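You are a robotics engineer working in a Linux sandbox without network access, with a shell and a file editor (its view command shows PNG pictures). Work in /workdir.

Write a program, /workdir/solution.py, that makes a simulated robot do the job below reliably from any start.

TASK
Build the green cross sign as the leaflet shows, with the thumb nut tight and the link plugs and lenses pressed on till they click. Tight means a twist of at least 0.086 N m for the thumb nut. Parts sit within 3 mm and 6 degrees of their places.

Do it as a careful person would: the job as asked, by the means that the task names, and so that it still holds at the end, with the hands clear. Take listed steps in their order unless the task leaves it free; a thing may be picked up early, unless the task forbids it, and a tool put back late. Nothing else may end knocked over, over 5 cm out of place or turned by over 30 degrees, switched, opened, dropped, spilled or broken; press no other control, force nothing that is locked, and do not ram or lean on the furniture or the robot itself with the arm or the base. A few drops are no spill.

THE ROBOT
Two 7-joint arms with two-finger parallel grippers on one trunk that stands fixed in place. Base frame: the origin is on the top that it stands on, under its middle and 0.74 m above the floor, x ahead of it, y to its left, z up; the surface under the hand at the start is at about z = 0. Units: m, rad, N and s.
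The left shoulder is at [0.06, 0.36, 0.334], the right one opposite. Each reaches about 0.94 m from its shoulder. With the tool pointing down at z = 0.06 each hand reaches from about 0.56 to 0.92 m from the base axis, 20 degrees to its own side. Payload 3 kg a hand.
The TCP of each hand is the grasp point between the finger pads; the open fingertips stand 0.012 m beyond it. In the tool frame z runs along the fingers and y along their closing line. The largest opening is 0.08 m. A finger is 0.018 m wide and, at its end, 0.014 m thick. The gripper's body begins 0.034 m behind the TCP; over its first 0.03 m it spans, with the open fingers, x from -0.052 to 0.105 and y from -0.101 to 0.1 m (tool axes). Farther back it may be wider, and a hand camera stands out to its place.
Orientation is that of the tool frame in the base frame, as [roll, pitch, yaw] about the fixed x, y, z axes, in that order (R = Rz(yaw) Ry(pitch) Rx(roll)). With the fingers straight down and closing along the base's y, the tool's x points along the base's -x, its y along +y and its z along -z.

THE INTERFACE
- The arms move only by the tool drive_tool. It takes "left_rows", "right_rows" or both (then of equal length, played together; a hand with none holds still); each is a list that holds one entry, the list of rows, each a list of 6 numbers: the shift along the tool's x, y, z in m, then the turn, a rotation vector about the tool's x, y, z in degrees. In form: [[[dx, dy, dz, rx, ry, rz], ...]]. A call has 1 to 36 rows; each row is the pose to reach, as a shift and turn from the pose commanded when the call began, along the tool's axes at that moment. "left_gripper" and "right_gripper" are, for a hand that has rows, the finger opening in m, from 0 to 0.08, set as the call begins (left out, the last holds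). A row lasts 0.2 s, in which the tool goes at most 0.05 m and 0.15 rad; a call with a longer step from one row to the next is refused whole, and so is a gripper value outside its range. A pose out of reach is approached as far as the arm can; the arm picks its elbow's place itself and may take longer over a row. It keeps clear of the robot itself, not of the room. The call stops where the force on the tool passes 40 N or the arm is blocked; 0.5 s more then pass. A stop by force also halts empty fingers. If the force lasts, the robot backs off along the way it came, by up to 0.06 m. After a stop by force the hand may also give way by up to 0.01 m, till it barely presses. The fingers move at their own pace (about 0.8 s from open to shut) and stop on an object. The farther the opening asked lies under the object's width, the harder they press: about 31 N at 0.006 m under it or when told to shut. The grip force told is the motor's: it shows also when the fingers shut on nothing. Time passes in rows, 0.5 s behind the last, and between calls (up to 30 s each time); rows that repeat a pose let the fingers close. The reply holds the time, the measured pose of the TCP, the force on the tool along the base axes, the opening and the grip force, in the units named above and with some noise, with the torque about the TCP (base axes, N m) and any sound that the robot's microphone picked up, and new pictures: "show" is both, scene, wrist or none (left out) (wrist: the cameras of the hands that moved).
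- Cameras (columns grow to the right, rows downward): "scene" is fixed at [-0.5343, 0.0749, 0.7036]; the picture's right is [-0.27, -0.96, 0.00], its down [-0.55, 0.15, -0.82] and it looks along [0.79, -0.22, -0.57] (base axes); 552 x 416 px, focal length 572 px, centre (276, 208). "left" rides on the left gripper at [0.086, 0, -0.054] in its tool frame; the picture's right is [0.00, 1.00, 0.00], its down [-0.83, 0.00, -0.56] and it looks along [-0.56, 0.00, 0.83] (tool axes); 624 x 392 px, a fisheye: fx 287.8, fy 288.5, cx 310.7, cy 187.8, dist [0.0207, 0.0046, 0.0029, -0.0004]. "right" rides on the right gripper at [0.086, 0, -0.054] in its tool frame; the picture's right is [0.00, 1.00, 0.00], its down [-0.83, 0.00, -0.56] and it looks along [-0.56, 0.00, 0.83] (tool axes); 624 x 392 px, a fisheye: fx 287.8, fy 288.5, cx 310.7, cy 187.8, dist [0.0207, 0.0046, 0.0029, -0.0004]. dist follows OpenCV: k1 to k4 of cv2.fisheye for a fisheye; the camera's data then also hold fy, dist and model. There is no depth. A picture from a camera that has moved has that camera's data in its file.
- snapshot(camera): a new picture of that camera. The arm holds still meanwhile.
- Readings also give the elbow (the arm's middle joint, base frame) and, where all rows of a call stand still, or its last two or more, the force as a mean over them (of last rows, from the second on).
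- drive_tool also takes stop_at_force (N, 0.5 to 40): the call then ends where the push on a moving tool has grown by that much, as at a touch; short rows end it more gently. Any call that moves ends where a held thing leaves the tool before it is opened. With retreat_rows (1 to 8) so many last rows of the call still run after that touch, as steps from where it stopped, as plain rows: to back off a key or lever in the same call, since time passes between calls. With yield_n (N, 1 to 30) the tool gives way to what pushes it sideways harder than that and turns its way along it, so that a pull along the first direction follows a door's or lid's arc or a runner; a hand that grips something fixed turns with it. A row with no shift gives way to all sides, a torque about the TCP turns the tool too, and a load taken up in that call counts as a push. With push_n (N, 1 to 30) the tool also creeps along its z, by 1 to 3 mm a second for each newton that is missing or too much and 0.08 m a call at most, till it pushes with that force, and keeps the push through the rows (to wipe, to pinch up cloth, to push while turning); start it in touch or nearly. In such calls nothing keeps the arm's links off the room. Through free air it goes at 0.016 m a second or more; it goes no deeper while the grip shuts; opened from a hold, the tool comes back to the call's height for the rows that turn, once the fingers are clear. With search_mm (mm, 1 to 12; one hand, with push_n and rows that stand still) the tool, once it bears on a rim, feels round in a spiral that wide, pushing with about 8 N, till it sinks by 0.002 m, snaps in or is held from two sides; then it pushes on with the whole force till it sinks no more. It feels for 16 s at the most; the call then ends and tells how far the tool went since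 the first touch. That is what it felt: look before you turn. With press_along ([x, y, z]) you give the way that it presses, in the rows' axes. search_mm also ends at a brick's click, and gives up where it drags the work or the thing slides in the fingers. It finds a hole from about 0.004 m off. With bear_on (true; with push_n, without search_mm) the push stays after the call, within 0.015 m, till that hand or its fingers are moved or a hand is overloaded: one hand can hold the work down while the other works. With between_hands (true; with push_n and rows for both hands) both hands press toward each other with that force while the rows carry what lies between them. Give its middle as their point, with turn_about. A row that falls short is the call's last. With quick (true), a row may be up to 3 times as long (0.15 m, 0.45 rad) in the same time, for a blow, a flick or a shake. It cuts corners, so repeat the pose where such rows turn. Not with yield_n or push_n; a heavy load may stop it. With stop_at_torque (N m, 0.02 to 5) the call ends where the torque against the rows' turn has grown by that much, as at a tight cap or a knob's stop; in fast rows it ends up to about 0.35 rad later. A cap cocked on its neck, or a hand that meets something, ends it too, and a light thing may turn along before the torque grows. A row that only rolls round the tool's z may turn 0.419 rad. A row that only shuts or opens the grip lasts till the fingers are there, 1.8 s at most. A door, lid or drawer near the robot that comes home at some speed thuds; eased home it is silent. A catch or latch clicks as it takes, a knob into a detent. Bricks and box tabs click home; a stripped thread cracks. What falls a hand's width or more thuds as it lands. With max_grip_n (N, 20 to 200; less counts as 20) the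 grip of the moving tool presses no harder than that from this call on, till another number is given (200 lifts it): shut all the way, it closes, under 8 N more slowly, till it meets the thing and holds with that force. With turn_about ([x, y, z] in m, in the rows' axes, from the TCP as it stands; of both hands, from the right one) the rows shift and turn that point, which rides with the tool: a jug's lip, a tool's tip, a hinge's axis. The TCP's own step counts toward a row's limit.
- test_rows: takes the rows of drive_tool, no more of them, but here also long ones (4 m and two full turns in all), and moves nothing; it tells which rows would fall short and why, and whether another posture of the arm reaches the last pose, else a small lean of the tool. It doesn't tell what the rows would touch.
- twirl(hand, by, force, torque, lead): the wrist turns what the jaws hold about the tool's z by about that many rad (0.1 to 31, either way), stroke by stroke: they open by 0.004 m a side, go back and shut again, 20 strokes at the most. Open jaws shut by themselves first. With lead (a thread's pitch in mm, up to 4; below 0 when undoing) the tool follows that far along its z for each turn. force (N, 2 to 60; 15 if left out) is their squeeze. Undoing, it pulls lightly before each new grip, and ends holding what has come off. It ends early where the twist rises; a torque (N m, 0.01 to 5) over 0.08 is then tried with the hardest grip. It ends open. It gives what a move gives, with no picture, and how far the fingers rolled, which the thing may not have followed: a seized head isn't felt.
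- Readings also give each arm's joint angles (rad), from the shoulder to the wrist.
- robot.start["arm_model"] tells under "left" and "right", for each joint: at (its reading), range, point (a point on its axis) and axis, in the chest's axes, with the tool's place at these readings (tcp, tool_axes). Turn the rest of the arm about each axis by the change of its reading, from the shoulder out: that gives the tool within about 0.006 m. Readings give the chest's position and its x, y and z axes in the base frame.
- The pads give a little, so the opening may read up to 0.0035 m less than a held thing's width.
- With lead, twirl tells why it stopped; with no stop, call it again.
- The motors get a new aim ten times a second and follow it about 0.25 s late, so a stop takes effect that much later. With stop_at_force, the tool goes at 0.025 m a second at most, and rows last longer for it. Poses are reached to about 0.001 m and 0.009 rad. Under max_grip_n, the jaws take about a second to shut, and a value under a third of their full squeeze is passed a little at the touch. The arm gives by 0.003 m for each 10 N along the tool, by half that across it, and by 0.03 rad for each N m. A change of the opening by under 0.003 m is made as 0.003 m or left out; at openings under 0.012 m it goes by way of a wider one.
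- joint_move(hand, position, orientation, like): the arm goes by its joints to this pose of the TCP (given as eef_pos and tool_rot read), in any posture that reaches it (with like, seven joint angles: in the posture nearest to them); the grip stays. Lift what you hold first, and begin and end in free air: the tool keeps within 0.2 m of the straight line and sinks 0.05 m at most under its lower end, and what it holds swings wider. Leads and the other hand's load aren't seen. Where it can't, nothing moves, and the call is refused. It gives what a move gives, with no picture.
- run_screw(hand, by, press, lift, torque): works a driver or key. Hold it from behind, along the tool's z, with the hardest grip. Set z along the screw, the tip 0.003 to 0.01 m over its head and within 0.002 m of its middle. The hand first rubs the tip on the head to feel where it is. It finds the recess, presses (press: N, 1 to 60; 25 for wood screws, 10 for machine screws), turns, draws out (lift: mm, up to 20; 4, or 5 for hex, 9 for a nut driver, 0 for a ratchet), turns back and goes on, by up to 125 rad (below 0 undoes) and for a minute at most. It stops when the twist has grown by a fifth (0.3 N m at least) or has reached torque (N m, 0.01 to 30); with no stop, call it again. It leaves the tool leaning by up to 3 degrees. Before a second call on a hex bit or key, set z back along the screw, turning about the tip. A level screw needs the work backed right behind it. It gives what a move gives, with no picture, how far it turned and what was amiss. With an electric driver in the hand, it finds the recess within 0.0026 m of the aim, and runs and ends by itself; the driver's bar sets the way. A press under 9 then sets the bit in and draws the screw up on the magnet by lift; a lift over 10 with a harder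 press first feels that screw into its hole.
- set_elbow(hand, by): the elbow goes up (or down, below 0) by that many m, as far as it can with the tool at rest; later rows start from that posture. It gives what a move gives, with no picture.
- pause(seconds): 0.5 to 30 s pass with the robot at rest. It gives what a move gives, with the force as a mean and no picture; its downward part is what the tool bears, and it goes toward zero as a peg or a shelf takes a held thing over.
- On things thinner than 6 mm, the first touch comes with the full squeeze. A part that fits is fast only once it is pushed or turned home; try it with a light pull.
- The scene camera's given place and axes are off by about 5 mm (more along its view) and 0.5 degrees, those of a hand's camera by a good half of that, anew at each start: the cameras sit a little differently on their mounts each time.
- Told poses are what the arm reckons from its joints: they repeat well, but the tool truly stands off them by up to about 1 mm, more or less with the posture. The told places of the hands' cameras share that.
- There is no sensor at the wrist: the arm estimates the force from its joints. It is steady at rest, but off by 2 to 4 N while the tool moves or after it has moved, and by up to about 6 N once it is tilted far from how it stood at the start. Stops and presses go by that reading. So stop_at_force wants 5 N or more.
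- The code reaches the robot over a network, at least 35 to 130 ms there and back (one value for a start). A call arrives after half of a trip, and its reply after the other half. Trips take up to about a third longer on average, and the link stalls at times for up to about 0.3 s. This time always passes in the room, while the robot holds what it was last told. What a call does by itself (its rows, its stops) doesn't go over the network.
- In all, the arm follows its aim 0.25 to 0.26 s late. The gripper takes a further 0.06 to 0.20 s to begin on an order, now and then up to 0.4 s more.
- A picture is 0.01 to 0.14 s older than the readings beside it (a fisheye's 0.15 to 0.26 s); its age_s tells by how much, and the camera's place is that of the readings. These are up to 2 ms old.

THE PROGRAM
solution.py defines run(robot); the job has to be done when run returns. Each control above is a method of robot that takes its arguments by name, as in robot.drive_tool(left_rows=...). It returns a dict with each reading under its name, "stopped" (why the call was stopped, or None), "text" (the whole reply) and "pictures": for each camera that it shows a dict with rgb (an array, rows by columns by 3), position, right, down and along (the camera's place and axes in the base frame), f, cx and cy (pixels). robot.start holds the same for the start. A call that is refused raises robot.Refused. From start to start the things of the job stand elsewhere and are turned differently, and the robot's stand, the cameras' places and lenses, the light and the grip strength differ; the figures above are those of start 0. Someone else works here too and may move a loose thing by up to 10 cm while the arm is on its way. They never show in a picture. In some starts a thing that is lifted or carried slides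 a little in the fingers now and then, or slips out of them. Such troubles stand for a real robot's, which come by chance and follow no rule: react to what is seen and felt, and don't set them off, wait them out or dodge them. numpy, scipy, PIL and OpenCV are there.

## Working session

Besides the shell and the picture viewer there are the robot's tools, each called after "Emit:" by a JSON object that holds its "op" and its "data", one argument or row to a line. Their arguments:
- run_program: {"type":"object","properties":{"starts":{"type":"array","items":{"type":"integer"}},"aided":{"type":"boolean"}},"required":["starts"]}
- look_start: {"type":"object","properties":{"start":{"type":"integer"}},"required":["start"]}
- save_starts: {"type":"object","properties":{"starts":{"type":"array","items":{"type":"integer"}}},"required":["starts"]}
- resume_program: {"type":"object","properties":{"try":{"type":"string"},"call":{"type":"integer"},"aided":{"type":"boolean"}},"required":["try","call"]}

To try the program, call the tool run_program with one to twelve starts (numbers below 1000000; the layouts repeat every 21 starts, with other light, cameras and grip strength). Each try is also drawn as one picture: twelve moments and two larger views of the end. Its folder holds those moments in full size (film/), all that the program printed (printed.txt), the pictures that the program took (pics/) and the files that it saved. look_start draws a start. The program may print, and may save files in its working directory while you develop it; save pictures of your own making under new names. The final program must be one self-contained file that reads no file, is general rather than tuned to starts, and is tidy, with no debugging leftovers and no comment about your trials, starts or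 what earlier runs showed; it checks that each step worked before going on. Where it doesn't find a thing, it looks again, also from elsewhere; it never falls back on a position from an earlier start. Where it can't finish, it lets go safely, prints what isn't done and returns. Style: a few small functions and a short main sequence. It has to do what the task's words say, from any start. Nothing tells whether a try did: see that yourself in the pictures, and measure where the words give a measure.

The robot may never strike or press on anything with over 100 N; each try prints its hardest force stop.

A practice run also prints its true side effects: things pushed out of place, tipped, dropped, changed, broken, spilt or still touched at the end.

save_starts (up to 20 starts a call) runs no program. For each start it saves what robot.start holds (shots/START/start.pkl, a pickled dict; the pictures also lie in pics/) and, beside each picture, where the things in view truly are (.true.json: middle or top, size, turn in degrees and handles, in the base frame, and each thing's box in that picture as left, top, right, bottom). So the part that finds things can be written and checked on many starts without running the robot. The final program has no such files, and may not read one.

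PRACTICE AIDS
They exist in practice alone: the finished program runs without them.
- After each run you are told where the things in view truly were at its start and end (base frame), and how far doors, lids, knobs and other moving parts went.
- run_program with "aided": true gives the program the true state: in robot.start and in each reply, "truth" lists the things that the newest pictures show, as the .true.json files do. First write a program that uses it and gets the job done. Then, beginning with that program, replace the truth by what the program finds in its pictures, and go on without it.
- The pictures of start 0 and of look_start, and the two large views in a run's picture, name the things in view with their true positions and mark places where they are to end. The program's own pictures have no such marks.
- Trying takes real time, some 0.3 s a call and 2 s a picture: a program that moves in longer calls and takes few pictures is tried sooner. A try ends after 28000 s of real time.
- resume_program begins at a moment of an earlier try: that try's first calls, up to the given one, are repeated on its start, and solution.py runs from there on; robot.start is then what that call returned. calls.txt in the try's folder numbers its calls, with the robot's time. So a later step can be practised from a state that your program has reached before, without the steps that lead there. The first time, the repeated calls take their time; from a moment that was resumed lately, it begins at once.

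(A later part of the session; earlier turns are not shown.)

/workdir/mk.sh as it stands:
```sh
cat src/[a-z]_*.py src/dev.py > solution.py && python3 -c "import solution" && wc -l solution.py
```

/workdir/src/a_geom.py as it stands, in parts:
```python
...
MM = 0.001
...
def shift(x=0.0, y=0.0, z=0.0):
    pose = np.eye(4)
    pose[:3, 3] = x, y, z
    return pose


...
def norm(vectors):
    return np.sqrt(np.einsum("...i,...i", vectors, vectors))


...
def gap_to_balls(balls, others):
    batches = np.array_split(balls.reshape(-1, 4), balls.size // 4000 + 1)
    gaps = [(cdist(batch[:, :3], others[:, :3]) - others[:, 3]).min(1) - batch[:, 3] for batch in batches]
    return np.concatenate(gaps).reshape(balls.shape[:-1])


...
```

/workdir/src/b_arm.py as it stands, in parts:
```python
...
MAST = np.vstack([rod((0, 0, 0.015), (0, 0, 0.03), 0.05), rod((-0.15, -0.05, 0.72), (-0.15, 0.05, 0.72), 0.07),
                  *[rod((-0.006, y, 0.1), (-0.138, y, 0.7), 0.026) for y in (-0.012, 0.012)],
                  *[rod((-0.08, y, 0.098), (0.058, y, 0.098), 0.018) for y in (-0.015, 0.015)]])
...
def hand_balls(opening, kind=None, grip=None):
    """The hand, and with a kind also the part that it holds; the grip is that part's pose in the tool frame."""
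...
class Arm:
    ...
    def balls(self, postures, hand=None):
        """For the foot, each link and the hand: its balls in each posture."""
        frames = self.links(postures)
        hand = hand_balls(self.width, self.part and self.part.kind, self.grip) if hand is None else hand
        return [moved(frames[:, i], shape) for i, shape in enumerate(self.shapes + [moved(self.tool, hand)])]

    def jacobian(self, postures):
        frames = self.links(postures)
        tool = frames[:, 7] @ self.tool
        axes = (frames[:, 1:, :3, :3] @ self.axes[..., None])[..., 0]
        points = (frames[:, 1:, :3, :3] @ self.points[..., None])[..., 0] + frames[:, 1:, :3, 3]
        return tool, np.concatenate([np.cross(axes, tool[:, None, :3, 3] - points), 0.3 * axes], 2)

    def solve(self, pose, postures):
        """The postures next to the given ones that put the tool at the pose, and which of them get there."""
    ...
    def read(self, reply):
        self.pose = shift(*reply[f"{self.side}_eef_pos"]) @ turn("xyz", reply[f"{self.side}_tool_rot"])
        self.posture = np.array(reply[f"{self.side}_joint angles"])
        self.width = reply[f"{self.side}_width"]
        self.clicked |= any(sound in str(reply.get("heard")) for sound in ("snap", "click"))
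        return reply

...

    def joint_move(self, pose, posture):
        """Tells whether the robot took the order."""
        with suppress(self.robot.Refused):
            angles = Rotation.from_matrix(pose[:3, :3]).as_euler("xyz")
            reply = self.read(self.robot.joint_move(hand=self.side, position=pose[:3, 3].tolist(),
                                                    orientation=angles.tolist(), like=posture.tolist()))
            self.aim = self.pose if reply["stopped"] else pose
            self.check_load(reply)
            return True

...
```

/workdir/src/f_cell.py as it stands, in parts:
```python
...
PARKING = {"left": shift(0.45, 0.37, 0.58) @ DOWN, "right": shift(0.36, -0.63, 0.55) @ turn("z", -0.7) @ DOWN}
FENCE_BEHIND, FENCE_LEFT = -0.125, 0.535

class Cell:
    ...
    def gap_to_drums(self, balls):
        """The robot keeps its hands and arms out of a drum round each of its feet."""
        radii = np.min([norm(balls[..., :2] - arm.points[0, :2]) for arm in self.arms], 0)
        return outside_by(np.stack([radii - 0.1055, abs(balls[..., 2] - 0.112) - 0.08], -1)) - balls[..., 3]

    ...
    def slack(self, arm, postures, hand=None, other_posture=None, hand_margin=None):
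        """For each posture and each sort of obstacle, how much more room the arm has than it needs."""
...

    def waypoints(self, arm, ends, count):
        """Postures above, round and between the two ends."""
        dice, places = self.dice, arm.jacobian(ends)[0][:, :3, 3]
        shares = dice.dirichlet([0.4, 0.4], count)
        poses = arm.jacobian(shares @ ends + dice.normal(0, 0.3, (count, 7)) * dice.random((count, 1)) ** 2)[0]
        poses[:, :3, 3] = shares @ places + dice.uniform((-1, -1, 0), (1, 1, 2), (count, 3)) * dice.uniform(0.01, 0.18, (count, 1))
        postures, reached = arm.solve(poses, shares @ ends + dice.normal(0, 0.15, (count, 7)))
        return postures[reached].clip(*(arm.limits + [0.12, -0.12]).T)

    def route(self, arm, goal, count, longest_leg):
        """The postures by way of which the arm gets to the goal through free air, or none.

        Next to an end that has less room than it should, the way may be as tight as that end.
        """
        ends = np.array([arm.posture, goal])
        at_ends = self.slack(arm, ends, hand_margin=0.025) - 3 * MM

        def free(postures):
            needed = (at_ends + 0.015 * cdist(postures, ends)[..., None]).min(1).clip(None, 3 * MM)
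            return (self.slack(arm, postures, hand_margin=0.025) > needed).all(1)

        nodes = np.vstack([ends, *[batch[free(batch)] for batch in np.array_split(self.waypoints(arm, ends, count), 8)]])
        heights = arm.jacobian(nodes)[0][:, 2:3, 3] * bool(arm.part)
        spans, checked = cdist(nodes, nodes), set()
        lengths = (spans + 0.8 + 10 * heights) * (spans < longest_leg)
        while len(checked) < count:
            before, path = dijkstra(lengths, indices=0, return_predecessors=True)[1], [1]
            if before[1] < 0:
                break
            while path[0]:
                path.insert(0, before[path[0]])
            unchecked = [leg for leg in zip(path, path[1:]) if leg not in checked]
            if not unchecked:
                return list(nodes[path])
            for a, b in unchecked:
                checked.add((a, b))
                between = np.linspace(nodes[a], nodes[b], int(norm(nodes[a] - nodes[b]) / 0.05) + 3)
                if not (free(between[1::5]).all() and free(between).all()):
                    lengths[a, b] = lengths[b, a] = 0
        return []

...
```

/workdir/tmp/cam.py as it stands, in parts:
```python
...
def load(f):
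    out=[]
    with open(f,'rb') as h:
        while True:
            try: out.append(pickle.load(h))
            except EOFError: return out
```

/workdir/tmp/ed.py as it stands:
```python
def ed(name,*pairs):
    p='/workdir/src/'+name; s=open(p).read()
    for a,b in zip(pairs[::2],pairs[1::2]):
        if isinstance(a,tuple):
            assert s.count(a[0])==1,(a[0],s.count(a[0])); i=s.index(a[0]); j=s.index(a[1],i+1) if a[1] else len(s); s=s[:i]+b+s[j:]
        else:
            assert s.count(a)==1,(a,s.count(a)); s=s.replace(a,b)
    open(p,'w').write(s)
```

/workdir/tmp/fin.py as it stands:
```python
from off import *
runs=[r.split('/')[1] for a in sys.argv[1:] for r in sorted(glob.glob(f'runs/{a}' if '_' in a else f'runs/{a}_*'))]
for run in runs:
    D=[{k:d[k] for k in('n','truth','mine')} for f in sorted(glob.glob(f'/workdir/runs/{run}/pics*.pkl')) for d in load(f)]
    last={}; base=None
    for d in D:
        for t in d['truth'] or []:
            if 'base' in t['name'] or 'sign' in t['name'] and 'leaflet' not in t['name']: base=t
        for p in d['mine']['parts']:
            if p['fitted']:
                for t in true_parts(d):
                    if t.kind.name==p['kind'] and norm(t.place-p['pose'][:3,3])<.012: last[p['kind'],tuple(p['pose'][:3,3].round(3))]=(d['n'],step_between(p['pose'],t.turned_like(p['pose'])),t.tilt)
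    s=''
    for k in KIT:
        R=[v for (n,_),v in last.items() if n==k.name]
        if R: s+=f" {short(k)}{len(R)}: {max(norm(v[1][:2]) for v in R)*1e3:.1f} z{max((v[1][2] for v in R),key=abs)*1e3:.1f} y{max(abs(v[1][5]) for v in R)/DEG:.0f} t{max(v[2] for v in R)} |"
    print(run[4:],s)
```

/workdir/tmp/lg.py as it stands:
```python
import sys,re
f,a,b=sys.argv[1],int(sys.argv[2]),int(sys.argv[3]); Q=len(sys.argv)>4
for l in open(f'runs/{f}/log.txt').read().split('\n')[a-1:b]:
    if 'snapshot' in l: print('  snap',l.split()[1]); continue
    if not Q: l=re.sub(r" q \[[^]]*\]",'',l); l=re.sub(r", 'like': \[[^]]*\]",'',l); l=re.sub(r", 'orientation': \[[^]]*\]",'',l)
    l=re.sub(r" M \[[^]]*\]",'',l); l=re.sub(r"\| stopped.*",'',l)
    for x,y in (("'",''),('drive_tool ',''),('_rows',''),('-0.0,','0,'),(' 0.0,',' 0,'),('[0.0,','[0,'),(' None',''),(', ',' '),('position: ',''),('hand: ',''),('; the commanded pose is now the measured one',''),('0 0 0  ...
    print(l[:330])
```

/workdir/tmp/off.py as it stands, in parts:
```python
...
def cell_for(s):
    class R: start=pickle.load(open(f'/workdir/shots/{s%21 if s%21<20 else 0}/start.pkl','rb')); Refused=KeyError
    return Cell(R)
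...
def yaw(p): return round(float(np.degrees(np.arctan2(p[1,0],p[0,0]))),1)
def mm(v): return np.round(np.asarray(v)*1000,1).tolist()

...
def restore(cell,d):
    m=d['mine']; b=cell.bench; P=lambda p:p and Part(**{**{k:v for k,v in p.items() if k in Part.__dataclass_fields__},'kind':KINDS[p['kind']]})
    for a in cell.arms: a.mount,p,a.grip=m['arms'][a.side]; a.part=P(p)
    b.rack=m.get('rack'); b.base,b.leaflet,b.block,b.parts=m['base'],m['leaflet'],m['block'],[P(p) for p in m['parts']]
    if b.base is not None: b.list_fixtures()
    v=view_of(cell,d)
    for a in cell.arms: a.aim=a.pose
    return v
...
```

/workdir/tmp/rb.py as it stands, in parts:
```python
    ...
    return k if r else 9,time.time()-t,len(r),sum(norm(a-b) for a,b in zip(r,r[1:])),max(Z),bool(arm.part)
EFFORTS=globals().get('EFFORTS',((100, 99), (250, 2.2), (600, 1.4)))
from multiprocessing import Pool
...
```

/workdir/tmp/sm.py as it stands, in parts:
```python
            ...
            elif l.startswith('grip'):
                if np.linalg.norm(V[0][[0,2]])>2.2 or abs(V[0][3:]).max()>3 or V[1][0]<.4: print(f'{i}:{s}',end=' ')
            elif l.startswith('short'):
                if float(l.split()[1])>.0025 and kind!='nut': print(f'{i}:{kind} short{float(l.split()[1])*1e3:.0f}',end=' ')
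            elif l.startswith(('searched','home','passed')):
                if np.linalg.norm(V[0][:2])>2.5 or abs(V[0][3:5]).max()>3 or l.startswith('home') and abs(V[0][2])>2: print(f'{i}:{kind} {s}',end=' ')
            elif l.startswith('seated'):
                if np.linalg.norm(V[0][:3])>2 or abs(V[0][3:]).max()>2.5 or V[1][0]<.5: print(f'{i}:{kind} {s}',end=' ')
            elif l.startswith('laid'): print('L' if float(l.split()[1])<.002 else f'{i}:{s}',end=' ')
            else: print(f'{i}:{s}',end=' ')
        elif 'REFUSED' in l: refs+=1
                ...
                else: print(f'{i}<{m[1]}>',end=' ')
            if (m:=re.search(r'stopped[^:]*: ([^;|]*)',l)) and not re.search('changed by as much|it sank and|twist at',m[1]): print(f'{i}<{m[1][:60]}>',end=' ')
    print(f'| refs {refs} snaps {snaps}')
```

```bash
cd /workdir/tmp && cat > e.py <<'E'
from ed import ed
ed('f_cell.py',('    def waypoints(','    def route('),'''    def waypoints(self, arm, ends, count):
        """Postures above, round and between the two ends, and on the way to the arm's rest."""
        dice, end_poses = self.dice, arm.jacobian(ends)[0]
        shares = dice.dirichlet([0.4, 0.4], count)
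        shares[::4] = shares[::4].round()
        poses = arm.jacobian(shares @ ends + dice.normal(0, 0.3, (count, 7)) * dice.random((count, 1)) ** 3)[0]
        spread = np.outer(dice.uniform(0.01, 0.18, count), [1, 1, 1]) * dice.random((count, 1)) ** [0.5, 0.5, 0]
        poses[:, :3, 3] = shares @ end_poses[:, :3, 3] + dice.uniform((-1, -1, 0), (1, 1, 2), (count, 3)) * spread
        postures = arm.solve(poses, shares @ ends + dice.normal(0, 0.15, (count, 7)))[0]
        blends = dice.dirichlet([1, 1, 0.4], count // 2)[:, :, None]
        blends = blends[:, 0] * postures[::2] + blends[:, 1] * postures[1::2] + blends[:, 2] * self.rests[arm]
        return np.vstack([postures, blends]).clip(*(arm.limits + [0.12, -0.12]).T)

''',
('        def free(postures):','        while len(checked)'),'''        def room(postures):
            needed = (at_ends + 0.015 * cdist(postures, ends)[..., None]).min(1).clip(None, 3 * MM)
            return (self.slack(arm, postures, hand_margin=0.025) - needed).min(1)

        nodes = np.vstack([ends, self.waypoints(arm, ends, count)])
        rooms = np.concatenate([room(batch) for batch in np.array_split(nodes, 8)])
        nodes, rooms = nodes[rooms > 0], rooms[rooms > 0].clip(0, 0.05)
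        heights = arm.jacobian(nodes)[0][:, 2:3, 3] * bool(arm.part)
        spans, checked = cdist(nodes, nodes), set()
        lengths = spans + 0.8 + 10 * heights + caution * spans ** 2 / (0.01 + rooms + rooms[:, None])
''',
'if not (free(between[1::5]).all() and free(between).all()):','if room(between[1::5]).min() < 0 or room(between).min() < 0:',
'count, longest_leg):','count, caution):',
'''as tight as that end.
''','''as tight as that end. Caution
        favours short legs between roomy postures.
''',
'((100, 99), (250, 2.2), (600, 1.4))','EFFORTS',
'FENCE_BEHIND, FENCE_LEFT =','EFFORTS = (80, 0), (200, 0.05), (500, 0.5)\nFENCE_BEHIND, FENCE_LEFT =')
E
python3 e.py; cd ..; OMP_NUM_THREADS=1 python3 tmp/rb.py
```

```text
219 effort [169  43   3   0   0   0   0   0   0   4] hard [9 9 9 9 1 1 1 1 1 1 1 1] t 0.74 stops 3.1 len 2.92 zmax held [0.119 0.266 0.383]
```

```bash
cd /workdir && cat > tmp/r1.py <<'E'
from off import *
C=pickle.load(open('tmp/rb.pkl','rb')); run,d,q=C[-12]; c=cell_for(10); arm=restore(c,d).arm
for q0 in arm.posture,q:
    P=arm.jacobian(q0)[0][0]; Q,ok=arm.solve(np.array([shift(z=z)@P for z in np.arange(0,.4,.05)]),np.tile(q0,(8,1)))
    print((c.slack(arm,Q,hand_margin=.025)[:,[5,8,9,10]].T*1e3).round().astype(int).tolist())
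print(mm(c.bench.leaflet[:3,3]),yaw(c.bench.leaflet),mm(c.bench.fixtures[2][0][:3,3]))
E
OMP_NUM_THREADS=1 python3 tmp/r1.py
```

```text
[[139, 135, 138, 143, 144, 146, 159, 176], [164, 112, 66, 32, 9, -5, -12, -14], [54, 91, 124, 124, 124, 124, 124, 124], [7, 7, 7, 7, 34, 65, 101, 142]]
[[147, 146, 146, 148, 152, 160, 168, 176], [88, 56, 31, 11, -7, -18, -26, -29], [65, 36, 11, -8, -21, -32, -33, -30], [65, 89, 112, 135, 159, 191, 228, 269]]
[554.2, -13.7, 132.6] -43.7 [619.1, 54.3, 130.0]
```

```bash
cd /workdir && ls runs/025_start10 runs/025_start10/film && python3 - <<'E'
import cv2,numpy as np
a=cv2.imread('runs/025_start10/film.png'); print(a.shape)
b=cv2.imread('runs/025_start18/film.png')
h=a.shape[0]
cv2.imwrite('tmp/a.png',cv2.resize(np.vstack([a[int(h*.58):],b[int(h*.58):]]),None,fx=.8,fy=.8,interpolation=cv2.INTER_AREA))
E
```

```text
runs/025_start10:
calls.txt
film
film.png
log.txt
pics
pics00.pkl
pics01.pkl
pics02.pkl
pics03.pkl
printed.txt
solution.py

runs/025_start10/film:
00_0s.png
01_25s.png
02_58s.png
03_110s.png
04_138s.png
05_181s.png
06_244s.png
07_413s.png
08_508s.png
09_628s.png
10_821s.png
11_1008s.png
(1000, 1280, 3)
```

View /workdir/tmp/a.png

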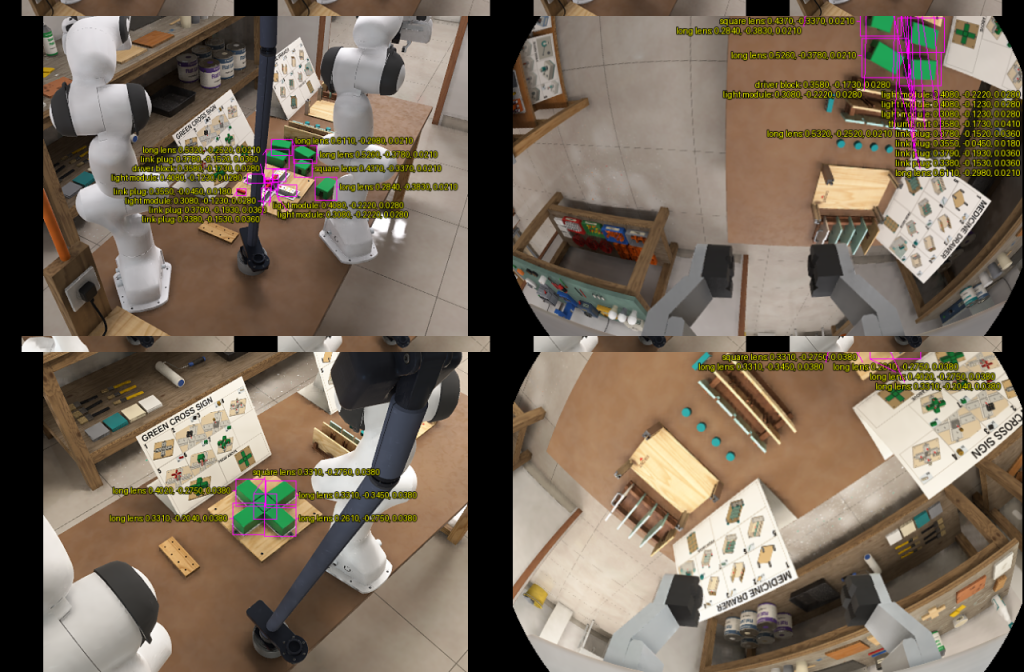

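```bash
cd /workdir/tmp && cat > e.py <<'E'
from ed import ed
ed('f_cell.py','(80, 0), (200, 0.05), (500, 0.5)','(120, 0.005), (300, 0.05), (900, 0.5)',
'dice.random((count, 1)) ** [0.5, 0.5, 0]','dice.random((count, 1)) ** [0.2, 0.2, 0.5]',
'dice.uniform(0.01, 0.18, count)','dice.uniform(0.02, 0.22, count)',
'dice.normal(0, 0.15, (count, 7))','dice.normal(0, 0.25, (count, 7))')
E
python3 e.py; cd ..; OMP_NUM_THREADS=1 python3 tmp/rb.py
```

```text
219 effort [194  17   6   0   0   0   0   0   0   2] hard [2 9 2 9 1 1 0 1 2 1 2 1] t 0.88 stops 3.04 len 2.93 zmax held [0.137 0.272 0.435]
```

```bash
cd /workdir/tmp && cat > e.py <<'E'
from ed import ed
ed('f_cell.py',('        spread = np.outer','        postures = arm.solve(poses'),'''        offsets = dice.uniform((-1, -1, 0), (1, 1, 1.4), (count, 3)) ** [1, 1, 2] * dice.uniform(0.01, 0.2, (count, 1))
        poses[:, :3, 3] = shares @ end_poses[:, :3, 3] + offsets
''','0.8 + 10 * heights','0.5 + 15 * heights','shares[::4] = shares[::4].round()','shares[::6] = shares[::6].round()')
E
python3 e.py; cd ..; OMP_NUM_THREADS=1 python3 tmp/rb.py; sh mk.sh
```

```text
219 effort [193  19   3   0   0   0   0   0   0   4] hard [9 9 9 9 1 1 1 1 1 2 2 1] t 0.9 stops 2.97 len 2.91 zmax held [0.127 0.272 0.444]
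1656 solution.py
```

Emit:
{"op": "run_program", "data": {
  "starts": [10,11,0,1,2,5,7,13],
  "aided": true
}}

```text
start 10: the program ran to its end; ended at 1601 s after 951 calls; force stops 0; side effects: none; picture: runs/026_start10/film.png
truly, at the start (base frame, m): driver block middle [0.1, -0.116, 0.006], turned 52.0 degrees; light module middle [0.176, -0.026, 0.006], turned -54.0 degrees; light module middle [0.279, 0.052, 0.006], turned -73.0 degrees; light module middle [0.249, -0.015, 0.006], turned -45.0 degrees; light module middle [0.136, -0.164, 0.006], turned 49.0 degrees; thumb nut middle [0.145, -0.293, 0.007], turned -169.0 degrees; square lens middle [0.437, -0.337, 0.021], turned 41.0 degrees; link plug middle [0.224, 0.206, 0.006], turned -2.0 degrees; long lens middle [0.284, -0.383, 0.021], turned -53.0 degrees; link plug middle [0.404, 0.205, 0.006], turned -11.0 degrees; long lens middle [0.526, -0.378, 0.021], turned 30.0 degrees; link plug middle [0.164, -0.092, 0.006], turned 138.0 degrees; long lens middle [0.532, -0.252, 0.021], turned 47.0 degrees; link plug middle [0.157, 0.211, 0.006], turned 47.0 degrees; long lens middle [0.611, -0.298, 0.021], turned 57.0 degrees; sign leaflet middle [0.569, 0.002, 0.133], turned -43.0 degrees
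truly, at the end (base frame, m): light module middle [0.408, -0.222, 0.028], turned -45.0 degrees; square lens middle [0.358, -0.173, 0.038], turned 45.0 degrees; long lens middle [0.308, -0.222, 0.038], turned -135.0 degrees; long lens middle [0.408, -0.222, 0.038], turned -45.0 degrees; long lens middle [0.408, -0.123, 0.038], turned 45.0 degrees; link plug middle [0.378, -0.192, 0.036], turned -45.0 degrees; long lens middle [0.308, -0.123, 0.038], turned 135.0 degrees

start 11: the program ran to its end; ended at 1567 s after 864 calls; force stops 0; side effects: none; picture: runs/026_start11/film.png
truly, at the start (base frame, m): driver block middle [0.181, -0.118, 0.006], turned -141.0 degrees; light module middle [0.239, 0.206, 0.006], turned -55.0 degrees; light module middle [0.191, -0.265, 0.006], turned 68.0 degrees; light module middle [0.279, -0.014, 0.006], turned 28.0 degrees; light module middle [0.269, 0.055, 0.006], turned 51.0 degrees; thumb nut middle [0.145, -0.192, 0.007], turned 174.0 degrees; square lens middle [0.391, -0.491, 0.021], turned 148.0 degrees; link plug middle [0.287, 0.138, 0.006], turned 172.0 degrees; long lens middle [0.504, -0.298, 0.021], turned 58.0 degrees; link plug middle [0.425, -0.032, 0.006], turned -45.0 degrees; long lens middle [0.254, -0.344, 0.021], turned 24.0 degrees; link plug middle [0.183, -0.033, 0.006], turned 55.0 degrees; long lens middle [0.317, -0.438, 0.021], turned 42.0 degrees; link plug middle [0.099, 0.144, 0.006], turned -77.0 degrees; long lens middle [0.634, -0.256, 0.021], turned 44.0 degrees; sign leaflet middle [0.551, 0.021, 0.133], turned -45.0 degrees
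truly, at the end (base frame, m): square lens middle [0.358, -0.173, 0.038], turned -45.0 degrees; long lens middle [0.408, -0.123, 0.038], turned 45.0 degrees; long lens middle [0.308, -0.222, 0.038], turned -135.0 degrees; long lens middle [0.308, -0.123, 0.038], turned 135.0 degrees; long lens middle [0.408, -0.222, 0.038], turned -45.0 degrees

start 0: the program ran to its end; ended at 1407 s after 804 calls; force stops 0; side effects: none; picture: runs/026_start0/film.png
truly, at the start (base frame, m): driver block middle [0.141, -0.142, 0.006], turned 80.0 degrees; light module middle [0.107, -0.244, 0.006], turned -65.0 degrees; light module middle [0.295, 0.095, 0.006], turned 48.0 degrees; light module middle [0.207, 0.0, 0.006], turned 128.0 degrees; light module middle [0.155, 0.189, 0.006], turned 154.0 degrees; thumb nut middle [0.049, -0.1, 0.007], turned 84.0 degrees; square lens middle [0.329, -0.402, 0.021], turned -121.0 degrees; link plug middle [0.258, -0.042, 0.006], turned -135.0 degrees; long lens middle [0.434, -0.349, 0.021], turned 48.0 degrees; link plug middle [0.193, -0.062, 0.006], turned -3.0 degrees; long lens middle [0.573, -0.344, 0.021], turned 46.0 degrees; link plug middle [0.314, 0.17, 0.006], turned 136.0 degrees; long lens middle [0.552, -0.22, 0.021], turned 31.0 degrees; link plug middle [0.282, 0.005, 0.006], turned -51.0 degrees; long lens middle [0.726, -0.233, 0.021], turned -141.0 degrees; sign leaflet middle [0.565, 0.005, 0.133], turned -44.0 degrees
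truly, at the end (base frame, m): square lens middle [0.358, -0.173, 0.038], turned 45.0 degrees; long lens middle [0.408, -0.222, 0.038], turned -45.0 degrees; long lens middle [0.308, -0.222, 0.038], turned -135.0 degrees; long lens middle [0.408, -0.123, 0.038], turned 45.0 degrees; long lens middle [0.308, -0.123, 0.038], turned 135.0 degrees

start 1: the program ran to its end; ended at 1314 s after 756 calls; force stops 0; side effects: none; picture: runs/026_start1/film.png
truly, at the start (base frame, m): driver block middle [0.325, 0.191, 0.006], turned 29.0 degrees; light module middle [0.212, -0.037, 0.006], turned -33.0 degrees; light module middle [0.262, 0.007, 0.006], turned 138.0 degrees; light module middle [0.294, 0.075, 0.006], turned -13.0 degrees; light module middle [0.111, 0.17, 0.006], turned 53.0 degrees; thumb nut middle [0.36, 0.03, 0.007], turned -100.0 degrees; square lens middle [0.373, -0.433, 0.021], turned 155.0 degrees; link plug middle [0.099, 0.095, 0.006], turned 42.0 degrees; long lens middle [0.436, -0.489, 0.021], turned -138.0 degrees; link plug middle [0.168, 0.071, 0.014], turned -47.0 degrees; long lens middle [0.485, -0.318, 0.021], turned -69.0 degrees; link plug middle [0.084, -0.038, 0.006], turned 48.0 degrees; long lens middle [0.585, -0.233, 0.021], turned 44.0 degrees; link plug middle [0.099, -0.154, 0.006], turned 118.0 degrees; long lens middle [0.61, -0.328, 0.021], turned 48.0 degrees; sign leaflet middle [0.541, 0.039, 0.133], turned -45.0 degrees
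truly, at the end (base frame, m): square lens middle [0.358, -0.173, 0.038], turned -135.0 degrees; long lens middle [0.308, -0.123, 0.038], turned 135.0 degrees; long lens middle [0.408, -0.123, 0.038], turned 45.0 degrees; long lens middle [0.408, -0.222, 0.038], turned -45.0 degrees; long lens middle [0.308, -0.222, 0.038], turned -135.0 degrees

start 2: the program ran to its end; ended at 1372 s after 812 calls; force stops 0; side effects: none; picture: runs/026_start2/film.png
truly, at the start (base frame, m): driver block middle [0.058, -0.177, 0.006], turned -152.0 degrees; light module middle [0.154, -0.079, 0.006], turned 47.0 degrees; light module middle [0.199, -0.272, 0.006], turned 79.0 degrees; light module middle [0.28, 0.04, 0.006], turned -43.0 degrees; light module middle [0.333, 0.054, 0.006], turned -52.0 degrees; square lens middle [0.364, -0.509, 0.021], turned 47.0 degrees; link plug middle [0.132, -0.158, 0.006], turned 12.0 degrees; long lens middle [0.255, -0.359, 0.021], turned -166.0 degrees; link plug middle [0.18, -0.003, 0.006], turned 37.0 degrees; long lens middle [0.49, -0.399, 0.021], turned 12.0 degrees; link plug middle [0.297, 0.169, 0.006], turned -64.0 degrees; long lens middle [0.587, -0.31, 0.021], turned 59.0 degrees; link plug middle [0.239, -0.012, 0.006], turned -80.0 degrees; long lens middle [0.728, -0.235, 0.021], turned 11.0 degrees; label clip middle [0.543, -0.567, 0.014], turned -45.0 degrees; sign leaflet middle [0.541, 0.032, 0.133], turned -45.0 degrees
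truly, at the end (base frame, m): square lens middle [0.358, -0.173, 0.038], turned 135.0 degrees; long lens middle [0.308, -0.222, 0.038], turned -135.0 degrees; long lens middle [0.408, -0.222, 0.038], turned -45.0 degrees; long lens middle [0.308, -0.123, 0.038], turned 135.0 degrees; long lens middle [0.408, -0.123, 0.038], turned 45.0 degrees

start 5: the program ran to its end; ended at 1326 s after 790 calls; force stops 0; side effects: none; picture: runs/026_start5/film.png
truly, at the start (base frame, m): driver block middle [0.147, -0.13, 0.006], turned 90.0 degrees; light module middle [0.15, -0.241, 0.006], turned 103.0 degrees; light module middle [0.235, -0.014, 0.006], turned -39.0 degrees; light module middle [0.255, 0.048, 0.006], turned -68.0 degrees; light module middle [0.308, 0.074, 0.006], turned -45.0 degrees; thumb nut middle [0.044, -0.228, 0.007], turned 47.0 degrees; square lens middle [0.463, -0.345, 0.021], turned -131.0 degrees; link plug middle [0.111, 0.142, 0.006], turned -176.0 degrees; long lens middle [0.244, -0.335, 0.021], turned 153.0 degrees; long lens middle [0.395, -0.428, 0.021], turned 49.0 degrees; link plug middle [0.193, -0.053, 0.006], turned 135.0 degrees; long lens middle [0.571, -0.244, 0.021], turned 58.0 degrees; link plug middle [0.325, 0.192, 0.006], turned 81.0 degrees; long lens middle [0.631, -0.303, 0.021], turned 45.0 degrees; sign leaflet middle [0.553, 0.009, 0.133], turned -45.0 degrees; side panel middle [0.61, -0.418, 0.046], turned -135.0 degrees
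truly, at the end (base frame, m): square lens middle [0.358, -0.173, 0.038], turned -135.0 degrees; long lens middle [0.308, -0.222, 0.038], turned -135.0 degrees; long lens middle [0.408, -0.222, 0.038], turned -45.0 degrees; long lens middle [0.408, -0.123, 0.038], turned 45.0 degrees; long lens middle [0.308, -0.123, 0.038], turned 135.0 degrees

start 7: the program ran to its end; ended at 1385 s after 813 calls; force stops 0; side effects: none; picture: runs/026_start7/film.png
truly, at the start (base frame, m): driver block middle [0.385, -0.397, 0.006], turned 40.0 degrees; light module middle [0.063, 0.144, 0.006], turned 122.0 degrees; light module middle [0.341, 0.208, 0.006], turned 107.0 degrees; light module middle [0.301, 0.139, 0.006], turned -179.0 degrees; light module middle [0.299, 0.017, 0.006], turned 37.0 degrees; thumb nut middle [0.258, -0.07, 0.007], turned -42.0 degrees; square lens middle [0.181, -0.242, 0.021], turned -24.0 degrees; link plug middle [0.188, -0.039, 0.006], turned 72.0 degrees; long lens middle [0.493, -0.314, 0.021], turned 19.0 degrees; link plug middle [0.148, -0.086, 0.006], turned 48.0 degrees; long lens middle [0.334, -0.518, 0.021], turned -47.0 degrees; link plug middle [0.426, -0.026, 0.006], turned -22.0 degrees; long lens middle [0.573, -0.241, 0.021], turned 49.0 degrees; link plug middle [0.473, -0.078, 0.006], turned 149.0 degrees; long lens middle [0.635, -0.293, 0.021], turned 32.0 degrees; sign leaflet middle [0.551, 0.021, 0.133], turned -45.0 degrees
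truly, at the end (base frame, m): square lens middle [0.358, -0.173, 0.038], turned 135.0 degrees; long lens middle [0.408, -0.222, 0.038], turned -45.0 degrees; long lens middle [0.308, -0.123, 0.038], turned 135.0 degrees; long lens middle [0.408, -0.123, 0.038], turned 45.0 degrees; long lens middle [0.308, -0.222, 0.038], turned -135.0 degrees

start 13: the program ran to its end; ended at 1544 s after 861 calls; force stops 0; side effects: none; picture: runs/026_start13/film.png
truly, at the start (base frame, m): driver block middle [0.171, -0.106, 0.006], turned -41.0 degrees; light module middle [0.267, -0.002, 0.006], turned 134.0 degrees; light module middle [0.18, -0.307, 0.006], turned -126.0 degrees; light module middle [0.257, 0.189, 0.006], turned -65.0 degrees; light module middle [0.329, 0.159, 0.006], turned -127.0 degrees; thumb nut middle [0.188, 0.175, 0.007], turned 136.0 degrees; square lens middle [0.302, -0.499, 0.021], turned 72.0 degrees; link plug middle [0.181, -0.004, 0.006], turned -137.0 degrees; long lens middle [0.491, -0.293, 0.021], turned 131.0 degrees; link plug middle [0.327, 0.049, 0.006], turned -141.0 degrees; long lens middle [0.554, -0.376, 0.021], turned 34.0 degrees; link plug middle [0.239, -0.074, 0.006], turned -104.0 degrees; long lens middle [0.574, -0.236, 0.021], turned 62.0 degrees; link plug middle [0.133, -0.187, 0.006], turned 75.0 degrees; long lens middle [0.633, -0.298, 0.021], turned 46.0 degrees; sign leaflet middle [0.551, 0.021, 0.133], turned -45.0 degrees
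truly, at the end (base frame, m): square lens middle [0.358, -0.173, 0.038], turned -135.0 degrees; long lens middle [0.308, -0.123, 0.038], turned 135.0 degrees; long lens middle [0.308, -0.222, 0.038], turned -135.0 degrees; long lens middle [0.408, -0.123, 0.038], turned 45.0 degrees; long lens middle [0.408, -0.222, 0.038], turned -45.0 degrees
```

```bash
cd /workdir && python3 - <<'E'
s=open('tmp/sm.py').read()
s=s.replace("if float(l.split()[1])>.0025 and kind!='nut'","if float(l.split()[1])>(.008 if kind=='plug' else .0035) and kind!='nut'")
s=s.replace("l.startswith('home') and abs(V[0][2])>2","l.startswith('home') and abs(V[0][2]-6*(kind=='nut'))>2")
s=s.replace("or V[1][0]<.5: print(f'{i}:{kind}","or V[1][0]<.4: print(f'{i}:{kind}")
s=s.replace("            else: print(f'{i}:{s}',end=' ')","            elif l.startswith('turned'): pass\n            elif l.startswith('pressed 0.25 True'): print('P',end=' ')\n            elif l.startswith('found'): print(f'{i}:found',np.round(V[0]*1e3).astype(int),V[1].round(1),l.split(']')[-1][:5],end=' ')\n            else: print(f'{i}:{s}',end=' ')")
s=s.replace("it sank and|twist at","it sank and|twist at|left the tool").replace("np.linalg.norm(V[0][[0,2]])>2.2 or abs(V[0][3:]).max()>3","np.linalg.norm(V[0][[0,2]])>3.5 or abs(V[0][3:]).max()>4")
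open('tmp/sm.py','w').write(s)
s=open('tmp/fin.py').read()
s=s.replace("        for p in d['mine']['parts']:\n            if p['fitted']:","        for p in D[-1]['mine']['parts']:\n            if p['fitted']:")
open('tmp/fin.py','w').write(s)
E
python3 tmp/sm.py 026 | cut -c1-500; OMP_NUM_THREADS=1 python3 tmp/fin.py 026
```

```text
== start0: 
  56!!dri differs 255:grip mod [-3.4 0 2.7 0 7.3 0] [0.56 0] 261:grip mod [3.6 0 -3.2 0 1.0 0] [0.5 0] L P L P L L L L 888:grip lon [-6.4 -0.5 3.0 -5.9 3.6 -15.4] [0.91 0] L | refs 3 snaps 9
== start1: 156:mod short8 189:mod short8 L 
  354!!plug differs L 459:pressed 0.25 False 463:pressed -0.25 False 467:pressed 0 True L P L 
  779!!lon differs 835:grip lon [5.2 4.9 2.5 4.5 -0.4 -7.6] [0.98 0] L | refs 5 snaps 9
== start10: 
  96!!no nut is within reach 
  97!!no nut is within reach 
  113!!there is less room round nut than it seemed 
  120!!there is less room round nut than it seemed 
  121!!no nut is within reach L L 
  363!!plug differs 
  384!!a plug slipped out of fingers 438:found [360  37   6] [-0. -1.  0.]  0.58 L L L L L L 
  1052!!a lon slipped out of fingers 1066:found [ 501 -332   21] [ 0. -0.  1.]  0.76 | refs 7 snaps 9
== start11: 72:dri short5 
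  88!!there is less room round nut than it seemed 
  94!!there is less room round nut than it seemed L 184:mod short8 260:mod short8 L L P L P L 
  770!!a lon slipped out of fingers 786:found [ 501 -302   21] [ 0. -0.  1.]  0.82 811:lon short4 815:lon home [-0.1 0.5 2.3 -0.1 0.4 0.9] 
  828!!lon differs L L L | refs 3 snaps 9
== start13: 73:dri short5 
  145!!mod differs 168:mod short8 208:mod short9 239:grip mod [-2.0 0 0.5 0 8.5 0] [0.39 0] 244:grip mod [-0.1 0 0.4 0 2.5 0] [0.39 0] 247:laid 0.0023 0 L L 
  516!!there is less room round plug than it seemed L L P L 
  785!!lon differs L 953:grip lon [6.1 -0.3 2.1 -5.6 -3.8 16.4] [0.98 0] L | refs 1 snaps 9
== start2: L L L L L L 
  802!!fingers met something on their way to lon 818:found [ 221 -414   21] [ 0. -0.  1.]  0.81 L L | refs 6 snaps 9
== start5: 
  89!!there is less room round nut than it seemed L L 301:grip mod [-0.4 0 -0.1 0 -0.5 0] [0.33 0] L 457:plug home [0.2 0.2 -2.1 0 -0.1 0.1] 473<the arm was blocked (arm near the robot's body)> 480<the arm was blocked (arm near the robot's body)> 
  483!!something is in way of right hand 
  492!!there is less room round plug than it seemed L 
  559!!right arm finds no free way to [ 0.3  -0.1   0.21] P L P L L | refs 5 snaps 9
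== start7: 
  90!!no nut is within reach 
  102!!nut differs 165:mod short8 275:mod short9 L L P L P L L L | refs 19 snaps 9
start0  dri1: 0.4 z-0.0 y0 t0 | nut1: 0.4 z-0.0 y0 t0 | mod4: 1.2 z-0.0 y0 t0 | plug4: 1.2 z0.5 y0 t0 | squ1: 0.4 z-0.0 y0 t0 | lon4: 0.6 z0.0 y0 t0 |
start1  dri1: 0.3 z-0.0 y0 t0 | nut1: 0.3 z-0.0 y2 t0 | mod4: 0.7 z-0.0 y1 t0 | plug4: 1.3 z0.5 y1 t2 | squ1: 0.3 z-0.0 y0 t0 | lon4: 1.1 z-0.5 y0 t0 |
start10  dri1: 0.5 z-0.0 y0 t0 | nut1: 0.5 z-0.0 y1 t0 | mod4: 0.8 z-0.0 y0 t0 | plug4: 0.8 z0.5 y0 t1 | squ1: 0.5 z-0.0 y0 t0 | lon4: 0.7 z-0.2 y0 t0 |
start11  dri1: 1.0 z-0.0 y0 t0 | nut1: 0.3 z-0.0 y2 t0 | mod4: 1.1 z-0.0 y0 t0 | plug4: 1.4 z0.5 y0 t1 | squ1: 0.3 z-0.0 y0 t0 | lon4: 1.2 z-0.3 y0 t0 |
start13  dri1: 0.5 z-0.0 y0 t0 | nut1: 0.5 z-0.0 y1 t0 | mod4: 0.6 z-0.0 y1 t0 | plug4: 0.9 z0.5 y1 t2 | squ1: 0.5 z-0.0 y0 t0 | lon4: 1.2 z-0.0 y0 t0 |
start2  dri1: 0.1 z-0.0 y0 t0 | nut1: 1.1 z-0.0 y0 t0 | mod4: 0.3 z-0.0 y0 t0 | plug4: 1.2 z0.5 y0 t0 | squ1: 1.1 z-0.0 y0 t0 | lon4: 1.0 z0.3 y0 t0 |
start5  dri1: 0.7 z-0.0 y0 t0 | nut1: 0.7 z-0.0 y1 t0 | mod4: 0.8 z-0.0 y1 t0 | plug4: 1.4 z0.5 y1 t0 | squ1: 0.7 z-0.0 y0 t0 | lon4: 0.7 z0.1 y0 t0 |
start7  dri1: 0.8 z-0.0 y0 t0 | nut1: 0.2 z-0.0 y2 t0 | mod4: 1.1 z-0.0 y0 t0 | plug4: 1.1 z0.5 y0 t0 | squ1: 0.2 z-0.0 y0 t0 | lon4: 0.7 z0.6 y0 t0 |
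```

```bash
cd /workdir && python3 tmp/lg.py 026_start5 470 483 q | cut -c1-270 | grep -v "snap\|still"; python3 tmp/lg.py 026_start5 553 559 q | cut -c1-250; echo; python3 tmp/lg.py 026_start2 796 800 q | cut -c1-330; echo; grep -n "REFUSED" runs/026_start7/log.txt | sed -e "s/'orientation.*'like'//" -e 's/REFUSED.*//' -e 's/joint_move//' | tr -d "',:{}" | awk 'NR%2==1' | cut -c1-120
```

```text
# 399 725.8 joint_move {right [0.114 0.147 0.087] orientation: [3.095 0.337 -1.441] like: [0.96 0.375 0.436 2.539 -0.105 -0.042 -0.258]} -> [0.1137 0.1468 0.0876] F [-1.1 0.2 -1.1] w 0.0512 0.0 q [0.946 0.375 0.443 2.538 -0.136 -0.033 -0.236]  
# 400 joint_move {right [0.113 0.135 0.071] orientation: [-3.142 0.349 -1.47] like: [1.182 0.386 0.255 2.577 0.028 -0.148 -0.297]} REFUSED it found no way there; nothing moved
# 401 test {right: [0.0162 0.0012 0.0111 3.2634 -0.7363 1.5687 1]} every row is in reach
# 402 726.7 {right: [0.0162 0.0012 0.0111 3.2634 -0.7363 1.5687 1]} -> [0.1142 0.1451 0.0853] F [-1.1 1.7 0.4] w 0.0512 0.1 q [0.979 0.375 0.408 2.541 -0.157 -0.049 -0.211] stopped in row 1 (right hand): the arm was blocked (arm near the robots body) stops so far: 1 
# 403 joint_move {right [0.113 0.135 0.071] orientation: [-3.142 0.349 -1.47] like: [1.182 0.386 0.255 2.577 0.028 -0.148 -0.297]} REFUSED it found no way there; nothing moved
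# 404 test {right: [0.0139 0.0017 0.0103 2.7894 -0.8371 1.6089 1]} every row is in reach
# 405 728.2 {right: [0.0139 0.0017 0.0103 2.7894 -0.8371 1.6089 1]} -> [0.1144 0.1355 0.0713] F [1.0 0.6 -0.8] w 0.0512 0.1 q [1.176 0.389 0.199 2.569 -0.262 -0.148 -0.058] stops so far: 1 
>> seen link plug [-1.3 0 -1.2 0 2.0 -0.0] 0.7092 13.2
# 408 730.7 {right: [0.0012 0.0014 0.0296 0.681 0 1.8711 6] stop_at_force: 7} -> [0.1126 0.1401 0.0556] F [-1.3 0.4 0.8] w 0.0512 0.0 q [1.243 0.442 0.145 2.541 -0.236 -0.175 -0.052] stopped in row 5 (right hand): the arm was blocked (arm near the robots body) stops so 
# 410 732.4 {right: [0.0006 0.0014 -0.0166 0.6702 -0.0064 0.961 2]} -> [0.1121 0.1335 0.0715] F [-0.6 0.6 -0.8] w 0.0512 0.0 q [1.257 0.379 0.14 2.58 -0.22 -0.159 -0.033] stops so far: 2 
>> SETBACK something is in the way of the right hand
  snap 473
>> grip link plug [-0.5 0 0.4 0 1.3 -0.0] [0.83 0.0]
# 474 824.6 joint_move {right [0.421 -0.116 0.165] orientation: [-2.861 0.308 2.843] like: [1.307 0.022 -0.606 2.531 -0.587 0.765 1.507]} -> [0.4209 -0.1164 0.1652] F [-0.3 1.2 0.7] w 0.0362 29.9 q [1.297 0.021 -0.595 2.531 -0.586 0.77 1.508] stops s
# 475 826.7 joint_move {right [0.539 -0.185 0.205] orientation: [-2.89 0.565 -3.017] like: [0.377 0.01 -0.035 2.505 -1.262 0.382 1.436]} -> [0.5393 -0.1853 0.2049] F [-0.6 1.3 0.3] w 0.0362 30.0 q [1.087 0.012 -0.749 2.508 -1.264 0.37 1.436] stops so
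# 476 829.7 joint_move {right [0.523 -0.193 0.171] orientation: [-2.895 0.509 -2.702] like: [0.447 0.081 -0.221 2.518 -1.563 0.124 1.383]} -> [0.5236 -0.1926 0.1709] F [-0.6 2.5 -0.3] w 0.0362 30.3 q [0.445 0.08 -0.22 2.519 -1.562 0.12 1.384] stops s
# 477 831.2 joint_move {right [0.596 -0.158 0.286] orientation: [-2.725 0.701 -2.368] like: [0.012 0.024 0.208 2.325 -1.642 0.037 1.224]} -> [0.5959 -0.1582 0.2868] F [-0.5 2.7 0.1] w 0.0362 30.1 q [0.429 0.021 -0.211 2.328 -1.614 0.03 1.201] stops s
>> SETBACK the right arm finds no free way to [ 0.3  -0.1   0.21]

  snap 680
>> seen long lens [-0.3 0.8 0 0 0 0.0] 0.7638 15.1
# 681 1179.2 {left: [0.0003 0.0008 0.0299 -0.0044 -0.0001 -0.0129 6] stop_at_force: 7} -> [0.2562 -0.3591 0.0946] F [0.6 0.8 -0.6] w 0.0676 0.2 q [0.696 1.152 0.833 1.244 -0.466 1.04 -1.492]  cpu0.2
# 682 1182.5 {left: [0.0195 0 0.0536 0 0 0 15] stop_at_force: 7} -> [0.2568 -0.3594 0.052] F [0.4 1.5 0.7] w 0.0676 0.0 q [0.723 1.222 0.799 1.213 -0.48 0.993 -1.511] stopped in row 13 (left hand): the force on the tool changed by as much as was asked; the commanded pose now lies on the rows line as far along as the tool got sto
# 683 1183.7 {left: [-0.0149 0.0001 -0.0407 0 0 0 3]} -> [0.2564 -0.3589 0.0953] F [-0.8 2.0 -0.5] w 0.0676 0.1 q [0.7 1.147 0.827 1.244 -0.457 1.04 -1.496]  

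73# 71  hand right position [0.396 -0.273 0.108]  [1.653 -0.103 -1.256 2.843 1.587 0.074 -0.576] 
219# 188  hand right position [0.063 0.144 0.071]  [1.044 0.421 0.466 2.356 -0.442 0.444 -3.383] 
237# 204  hand right position [0.096 0.104 0.137]  [1.165 0.098 0.31 2.588 -0.285 0.353 -1.789] 
239# 206  hand right position [0.072 0.131 0.081]  [0.915 0.386 0.573 2.402 -0.545 0.46 -2.89] 
244# 211  hand right position [0.08 0.12 0.096]  [0.998 0.29 0.485 2.464 -0.459 0.425 -2.523] 
248# 215  hand right position [0.08 0.12 0.096]  [0.998 0.29 0.485 2.464 -0.459 0.425 -2.523] 
252# 219  hand right position [0.089 0.112 0.115]  [1.082 0.194 0.398 2.526 -0.372 0.389 -2.156] 
256# 223  hand right position [0.089 0.112 0.115]  [1.082 0.194 0.398 2.526 -0.372 0.389 -2.156] 
260# 227  hand right position [0.093 0.108 0.126]  [1.123 0.146 0.354 2.557 -0.328 0.371 -1.972] 
896# 768  hand right position [0.183 -0.11 0.123]  [-0.172 0.279 0.784 2.653 -2.543 -0.446 0.819] 
```

```bash
cd /workdir && python3 tmp/lg.py 026_start7 217 222 q | cut -c1-270; python3 tmp/lg.py 026_start7 243 251 q | cut -c1-270; cat > tmp/g3.py <<'E'
from off import *
c=cell_for(5); a=c.right
for q in ([0.979,0.375,0.408,2.541,-0.157,-0.049,-0.211],[1.243,0.442,0.145,2.541,-0.236,-0.175,-0.052],[1.182,0.386,0.255,2.577,0.028,-0.148,-0.297],[1.044,0.421,0.466,2.356,-0.442,0.444,-3.383],[0.998,0.29,0.485,2.464,-0.459,0.425,-2.523],[1.123,0.146,0.354,2.557,-0.328,0.371,-1.972],[1.96,0.38,-0.44,2.39,-0.508,0.38,1.82]):
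    L=a.balls(np.array(q),hand_balls(.05)); s=''
    for i in range(4,8):
        B=L[i][0]; g=gap_to_balls(B,MAST); j=g.argmin(); s+=f' | {i}: m{g[j]*1e3:.0f} r{(norm(B[:,:2])-B[:,3]).min()*1e3:.0f} {(B[j,:3]*1e3).round().astype(int)}'
    print(s, mm(min(c.gap_to_drums(l).min() for l in L[4:])))
E
OMP_NUM_THREADS=1 python3 tmp/g3.py;  OMP_NUM_THREADS=1 python3 tmp/tl.py 026_start2 790 820 lon | tr -d "',"
```

```text
# 186 joint_move {right [0.063 0.144 0.071] orientation: [-3.142 0 2.12] like: [1.044 0.421 0.466 2.356 -0.442 0.444 -3.383]} REFUSED it found no way there; nothing moved
# 187 462.6 joint_move {right [0.128 0.108 0.101] orientation: [-3.104 0.022 1.627] like: [0.504 0.37 0.848 2.446 -0.499 0.533 -3.003]} -> [0.1288 0.1086 0.1013] F [1.4 0.3 -0.1] w 0.0403 0.1 q [0.522 0.361 0.831 2.449 -0.48 0.527 -3.019]  
# 188 joint_move {right [0.063 0.144 0.071] orientation: [-3.142 0 2.12] like: [1.044 0.421 0.466 2.356 -0.442 0.444 -3.383]} REFUSED it found no way there; nothing moved
# 189 463.8 joint_move {right [0.096 0.127 0.085] orientation: [-3.112 0.007 1.871] like: [0.774 0.395 0.657 2.401 -0.47 0.488 -3.193]} -> [0.0961 0.1272 0.0851] F [1.1 -1.4 0.6] w 0.0403 0.0 q [0.742 0.407 0.686 2.4 -0.504 0.492 -3.168]  
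# 190 joint_move {right [0.063 0.144 0.071] orientation: [-3.142 0 2.12] like: [1.044 0.421 0.466 2.356 -0.442 0.444 -3.383]} REFUSED it found no way there; nothing moved
# 191 test {right: [0.0259 -0.0253 0.0151 -1.754 0.2034 -14.2452 3]} every row is in reach
# 210 479.3 {right: [-0.0072 0.0021 -0.0057 -0.917 0.1105 12.2339 2]} -> [0.0719 0.1302 0.0814] F [-0.4 0.6 -1.3] w 0.0251 41.2 q [0.883 0.393 0.602 2.402 -0.572 0.468 -2.875]  
# 211 joint_move {right [0.08 0.12 0.096] orientation: [3.1 -0.043 1.266] like: [0.998 0.29 0.485 2.464 -0.459 0.425 -2.523]} REFUSED it found no way there; nothing moved
# 212 joint_move {right [0.076 0.125 0.088] orientation: [3.102 -0.019 1.483] like: [0.956 0.338 0.529 2.433 -0.502 0.443 -2.706]} REFUSED it found no way there; nothing moved
# 213 test {right: [-0.006 0.0039 -0.0069 -0.784 0.5209 12.3535 2]} every row is in reach
# 214 480.5 {right: [-0.006 0.0039 -0.0069 -0.784 0.5209 12.3535 2]} -> [0.0761 0.1251 0.0883] F [0 1.2 -2.1] w 0.0251 41.1 q [0.869 0.358 0.609 2.426 -0.559 0.463 -2.67]  
# 215 joint_move {right [0.08 0.12 0.096] orientation: [3.1 -0.043 1.266] like: [0.998 0.29 0.485 2.464 -0.459 0.425 -2.523]} REFUSED it found no way there; nothing moved
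# 216 test {right: [-0.0043 0.0052 -0.008 -0.5131 0.8602 12.4614 2]} every row is in reach
# 217 481.7 {right: [-0.0043 0.0052 -0.008 -0.5131 0.8602 12.4614 2]} -> [0.081 0.1202 0.0963] F [-0.3 0.5 -1.9] w 0.0251 41.0 q [0.89 0.311 0.585 2.456 -0.525 0.447 -2.482]  
# 218 joint_move {right [0.096 0.104 0.137] orientation: [-3.066 -0.116 0.377] like: [1.165 0.098 0.31 2.588 -0.285 0.353 -1.789]} REFUSED it found no way there; nothing moved
 | 4: m143 r98 [141 -62 454] | 5: m83 r73 [123  -4 253] | 6: m93 r101 [125 102 213] | 7: m40 r87 [131  36 120] 80.7
 | 4: m122 r81 [128 -49 427] | 5: m69 r72 [122 -13 220] | 6: m64 r85 [117  94 182] | 7: m27 r80 [122  29  88] 86.5
 | 4: m117 r74 [116 -59 442] | 5: m60 r54 [103 -17 237] | 6: m72 r84 [118  89 198] | 7: m29 r75 [125  25 104] 91.4
 | 4: m118 r64 [117 -26 467] | 5: m64 r58 [ 90  60 277] | 6: m86 r109 [ 63 144 205] | 7: m37 r73 [  2 106 139] 17.5
 | 4: m123 r71 [113 -57 492] | 5: m69 r51 [ 97  31 302] | 6: m74 r84 [ 73 116 231] | 7: m50 r85 [ 67  87 154] 33.4
 | 4: m121 r74 [ 95 -88 514] | 5: m71 r45 [ 95   4 325] | 6: m73 r65 [ 82  96 260] | 7: m59 r79 [108  73 113] 61.2
 | 4: m49 r-2 [ 45 -30 474] | 5: m51 r33 [ 77  52 283] | 6: m66 r83 [ 26 129 316] | 7: m33 r83 [101  69 146] 12.0
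680 find_a l [266 -356 123] t20 T (255 -359 21 -166 0) M (255 -359 21 -166 +z0)
    797 seen  [-0.3 0.8 0.0 -0.0 -0.0 0.0] 0.7638 15.1
    802 SETBACK the fingers met something on their way to the 
688 look_f l [330 -359 300] t0 T M
    818 found  [0.2211 -0.414 0.021] [0.0 -0.0 1.0] 0.8169 7.015 True
```

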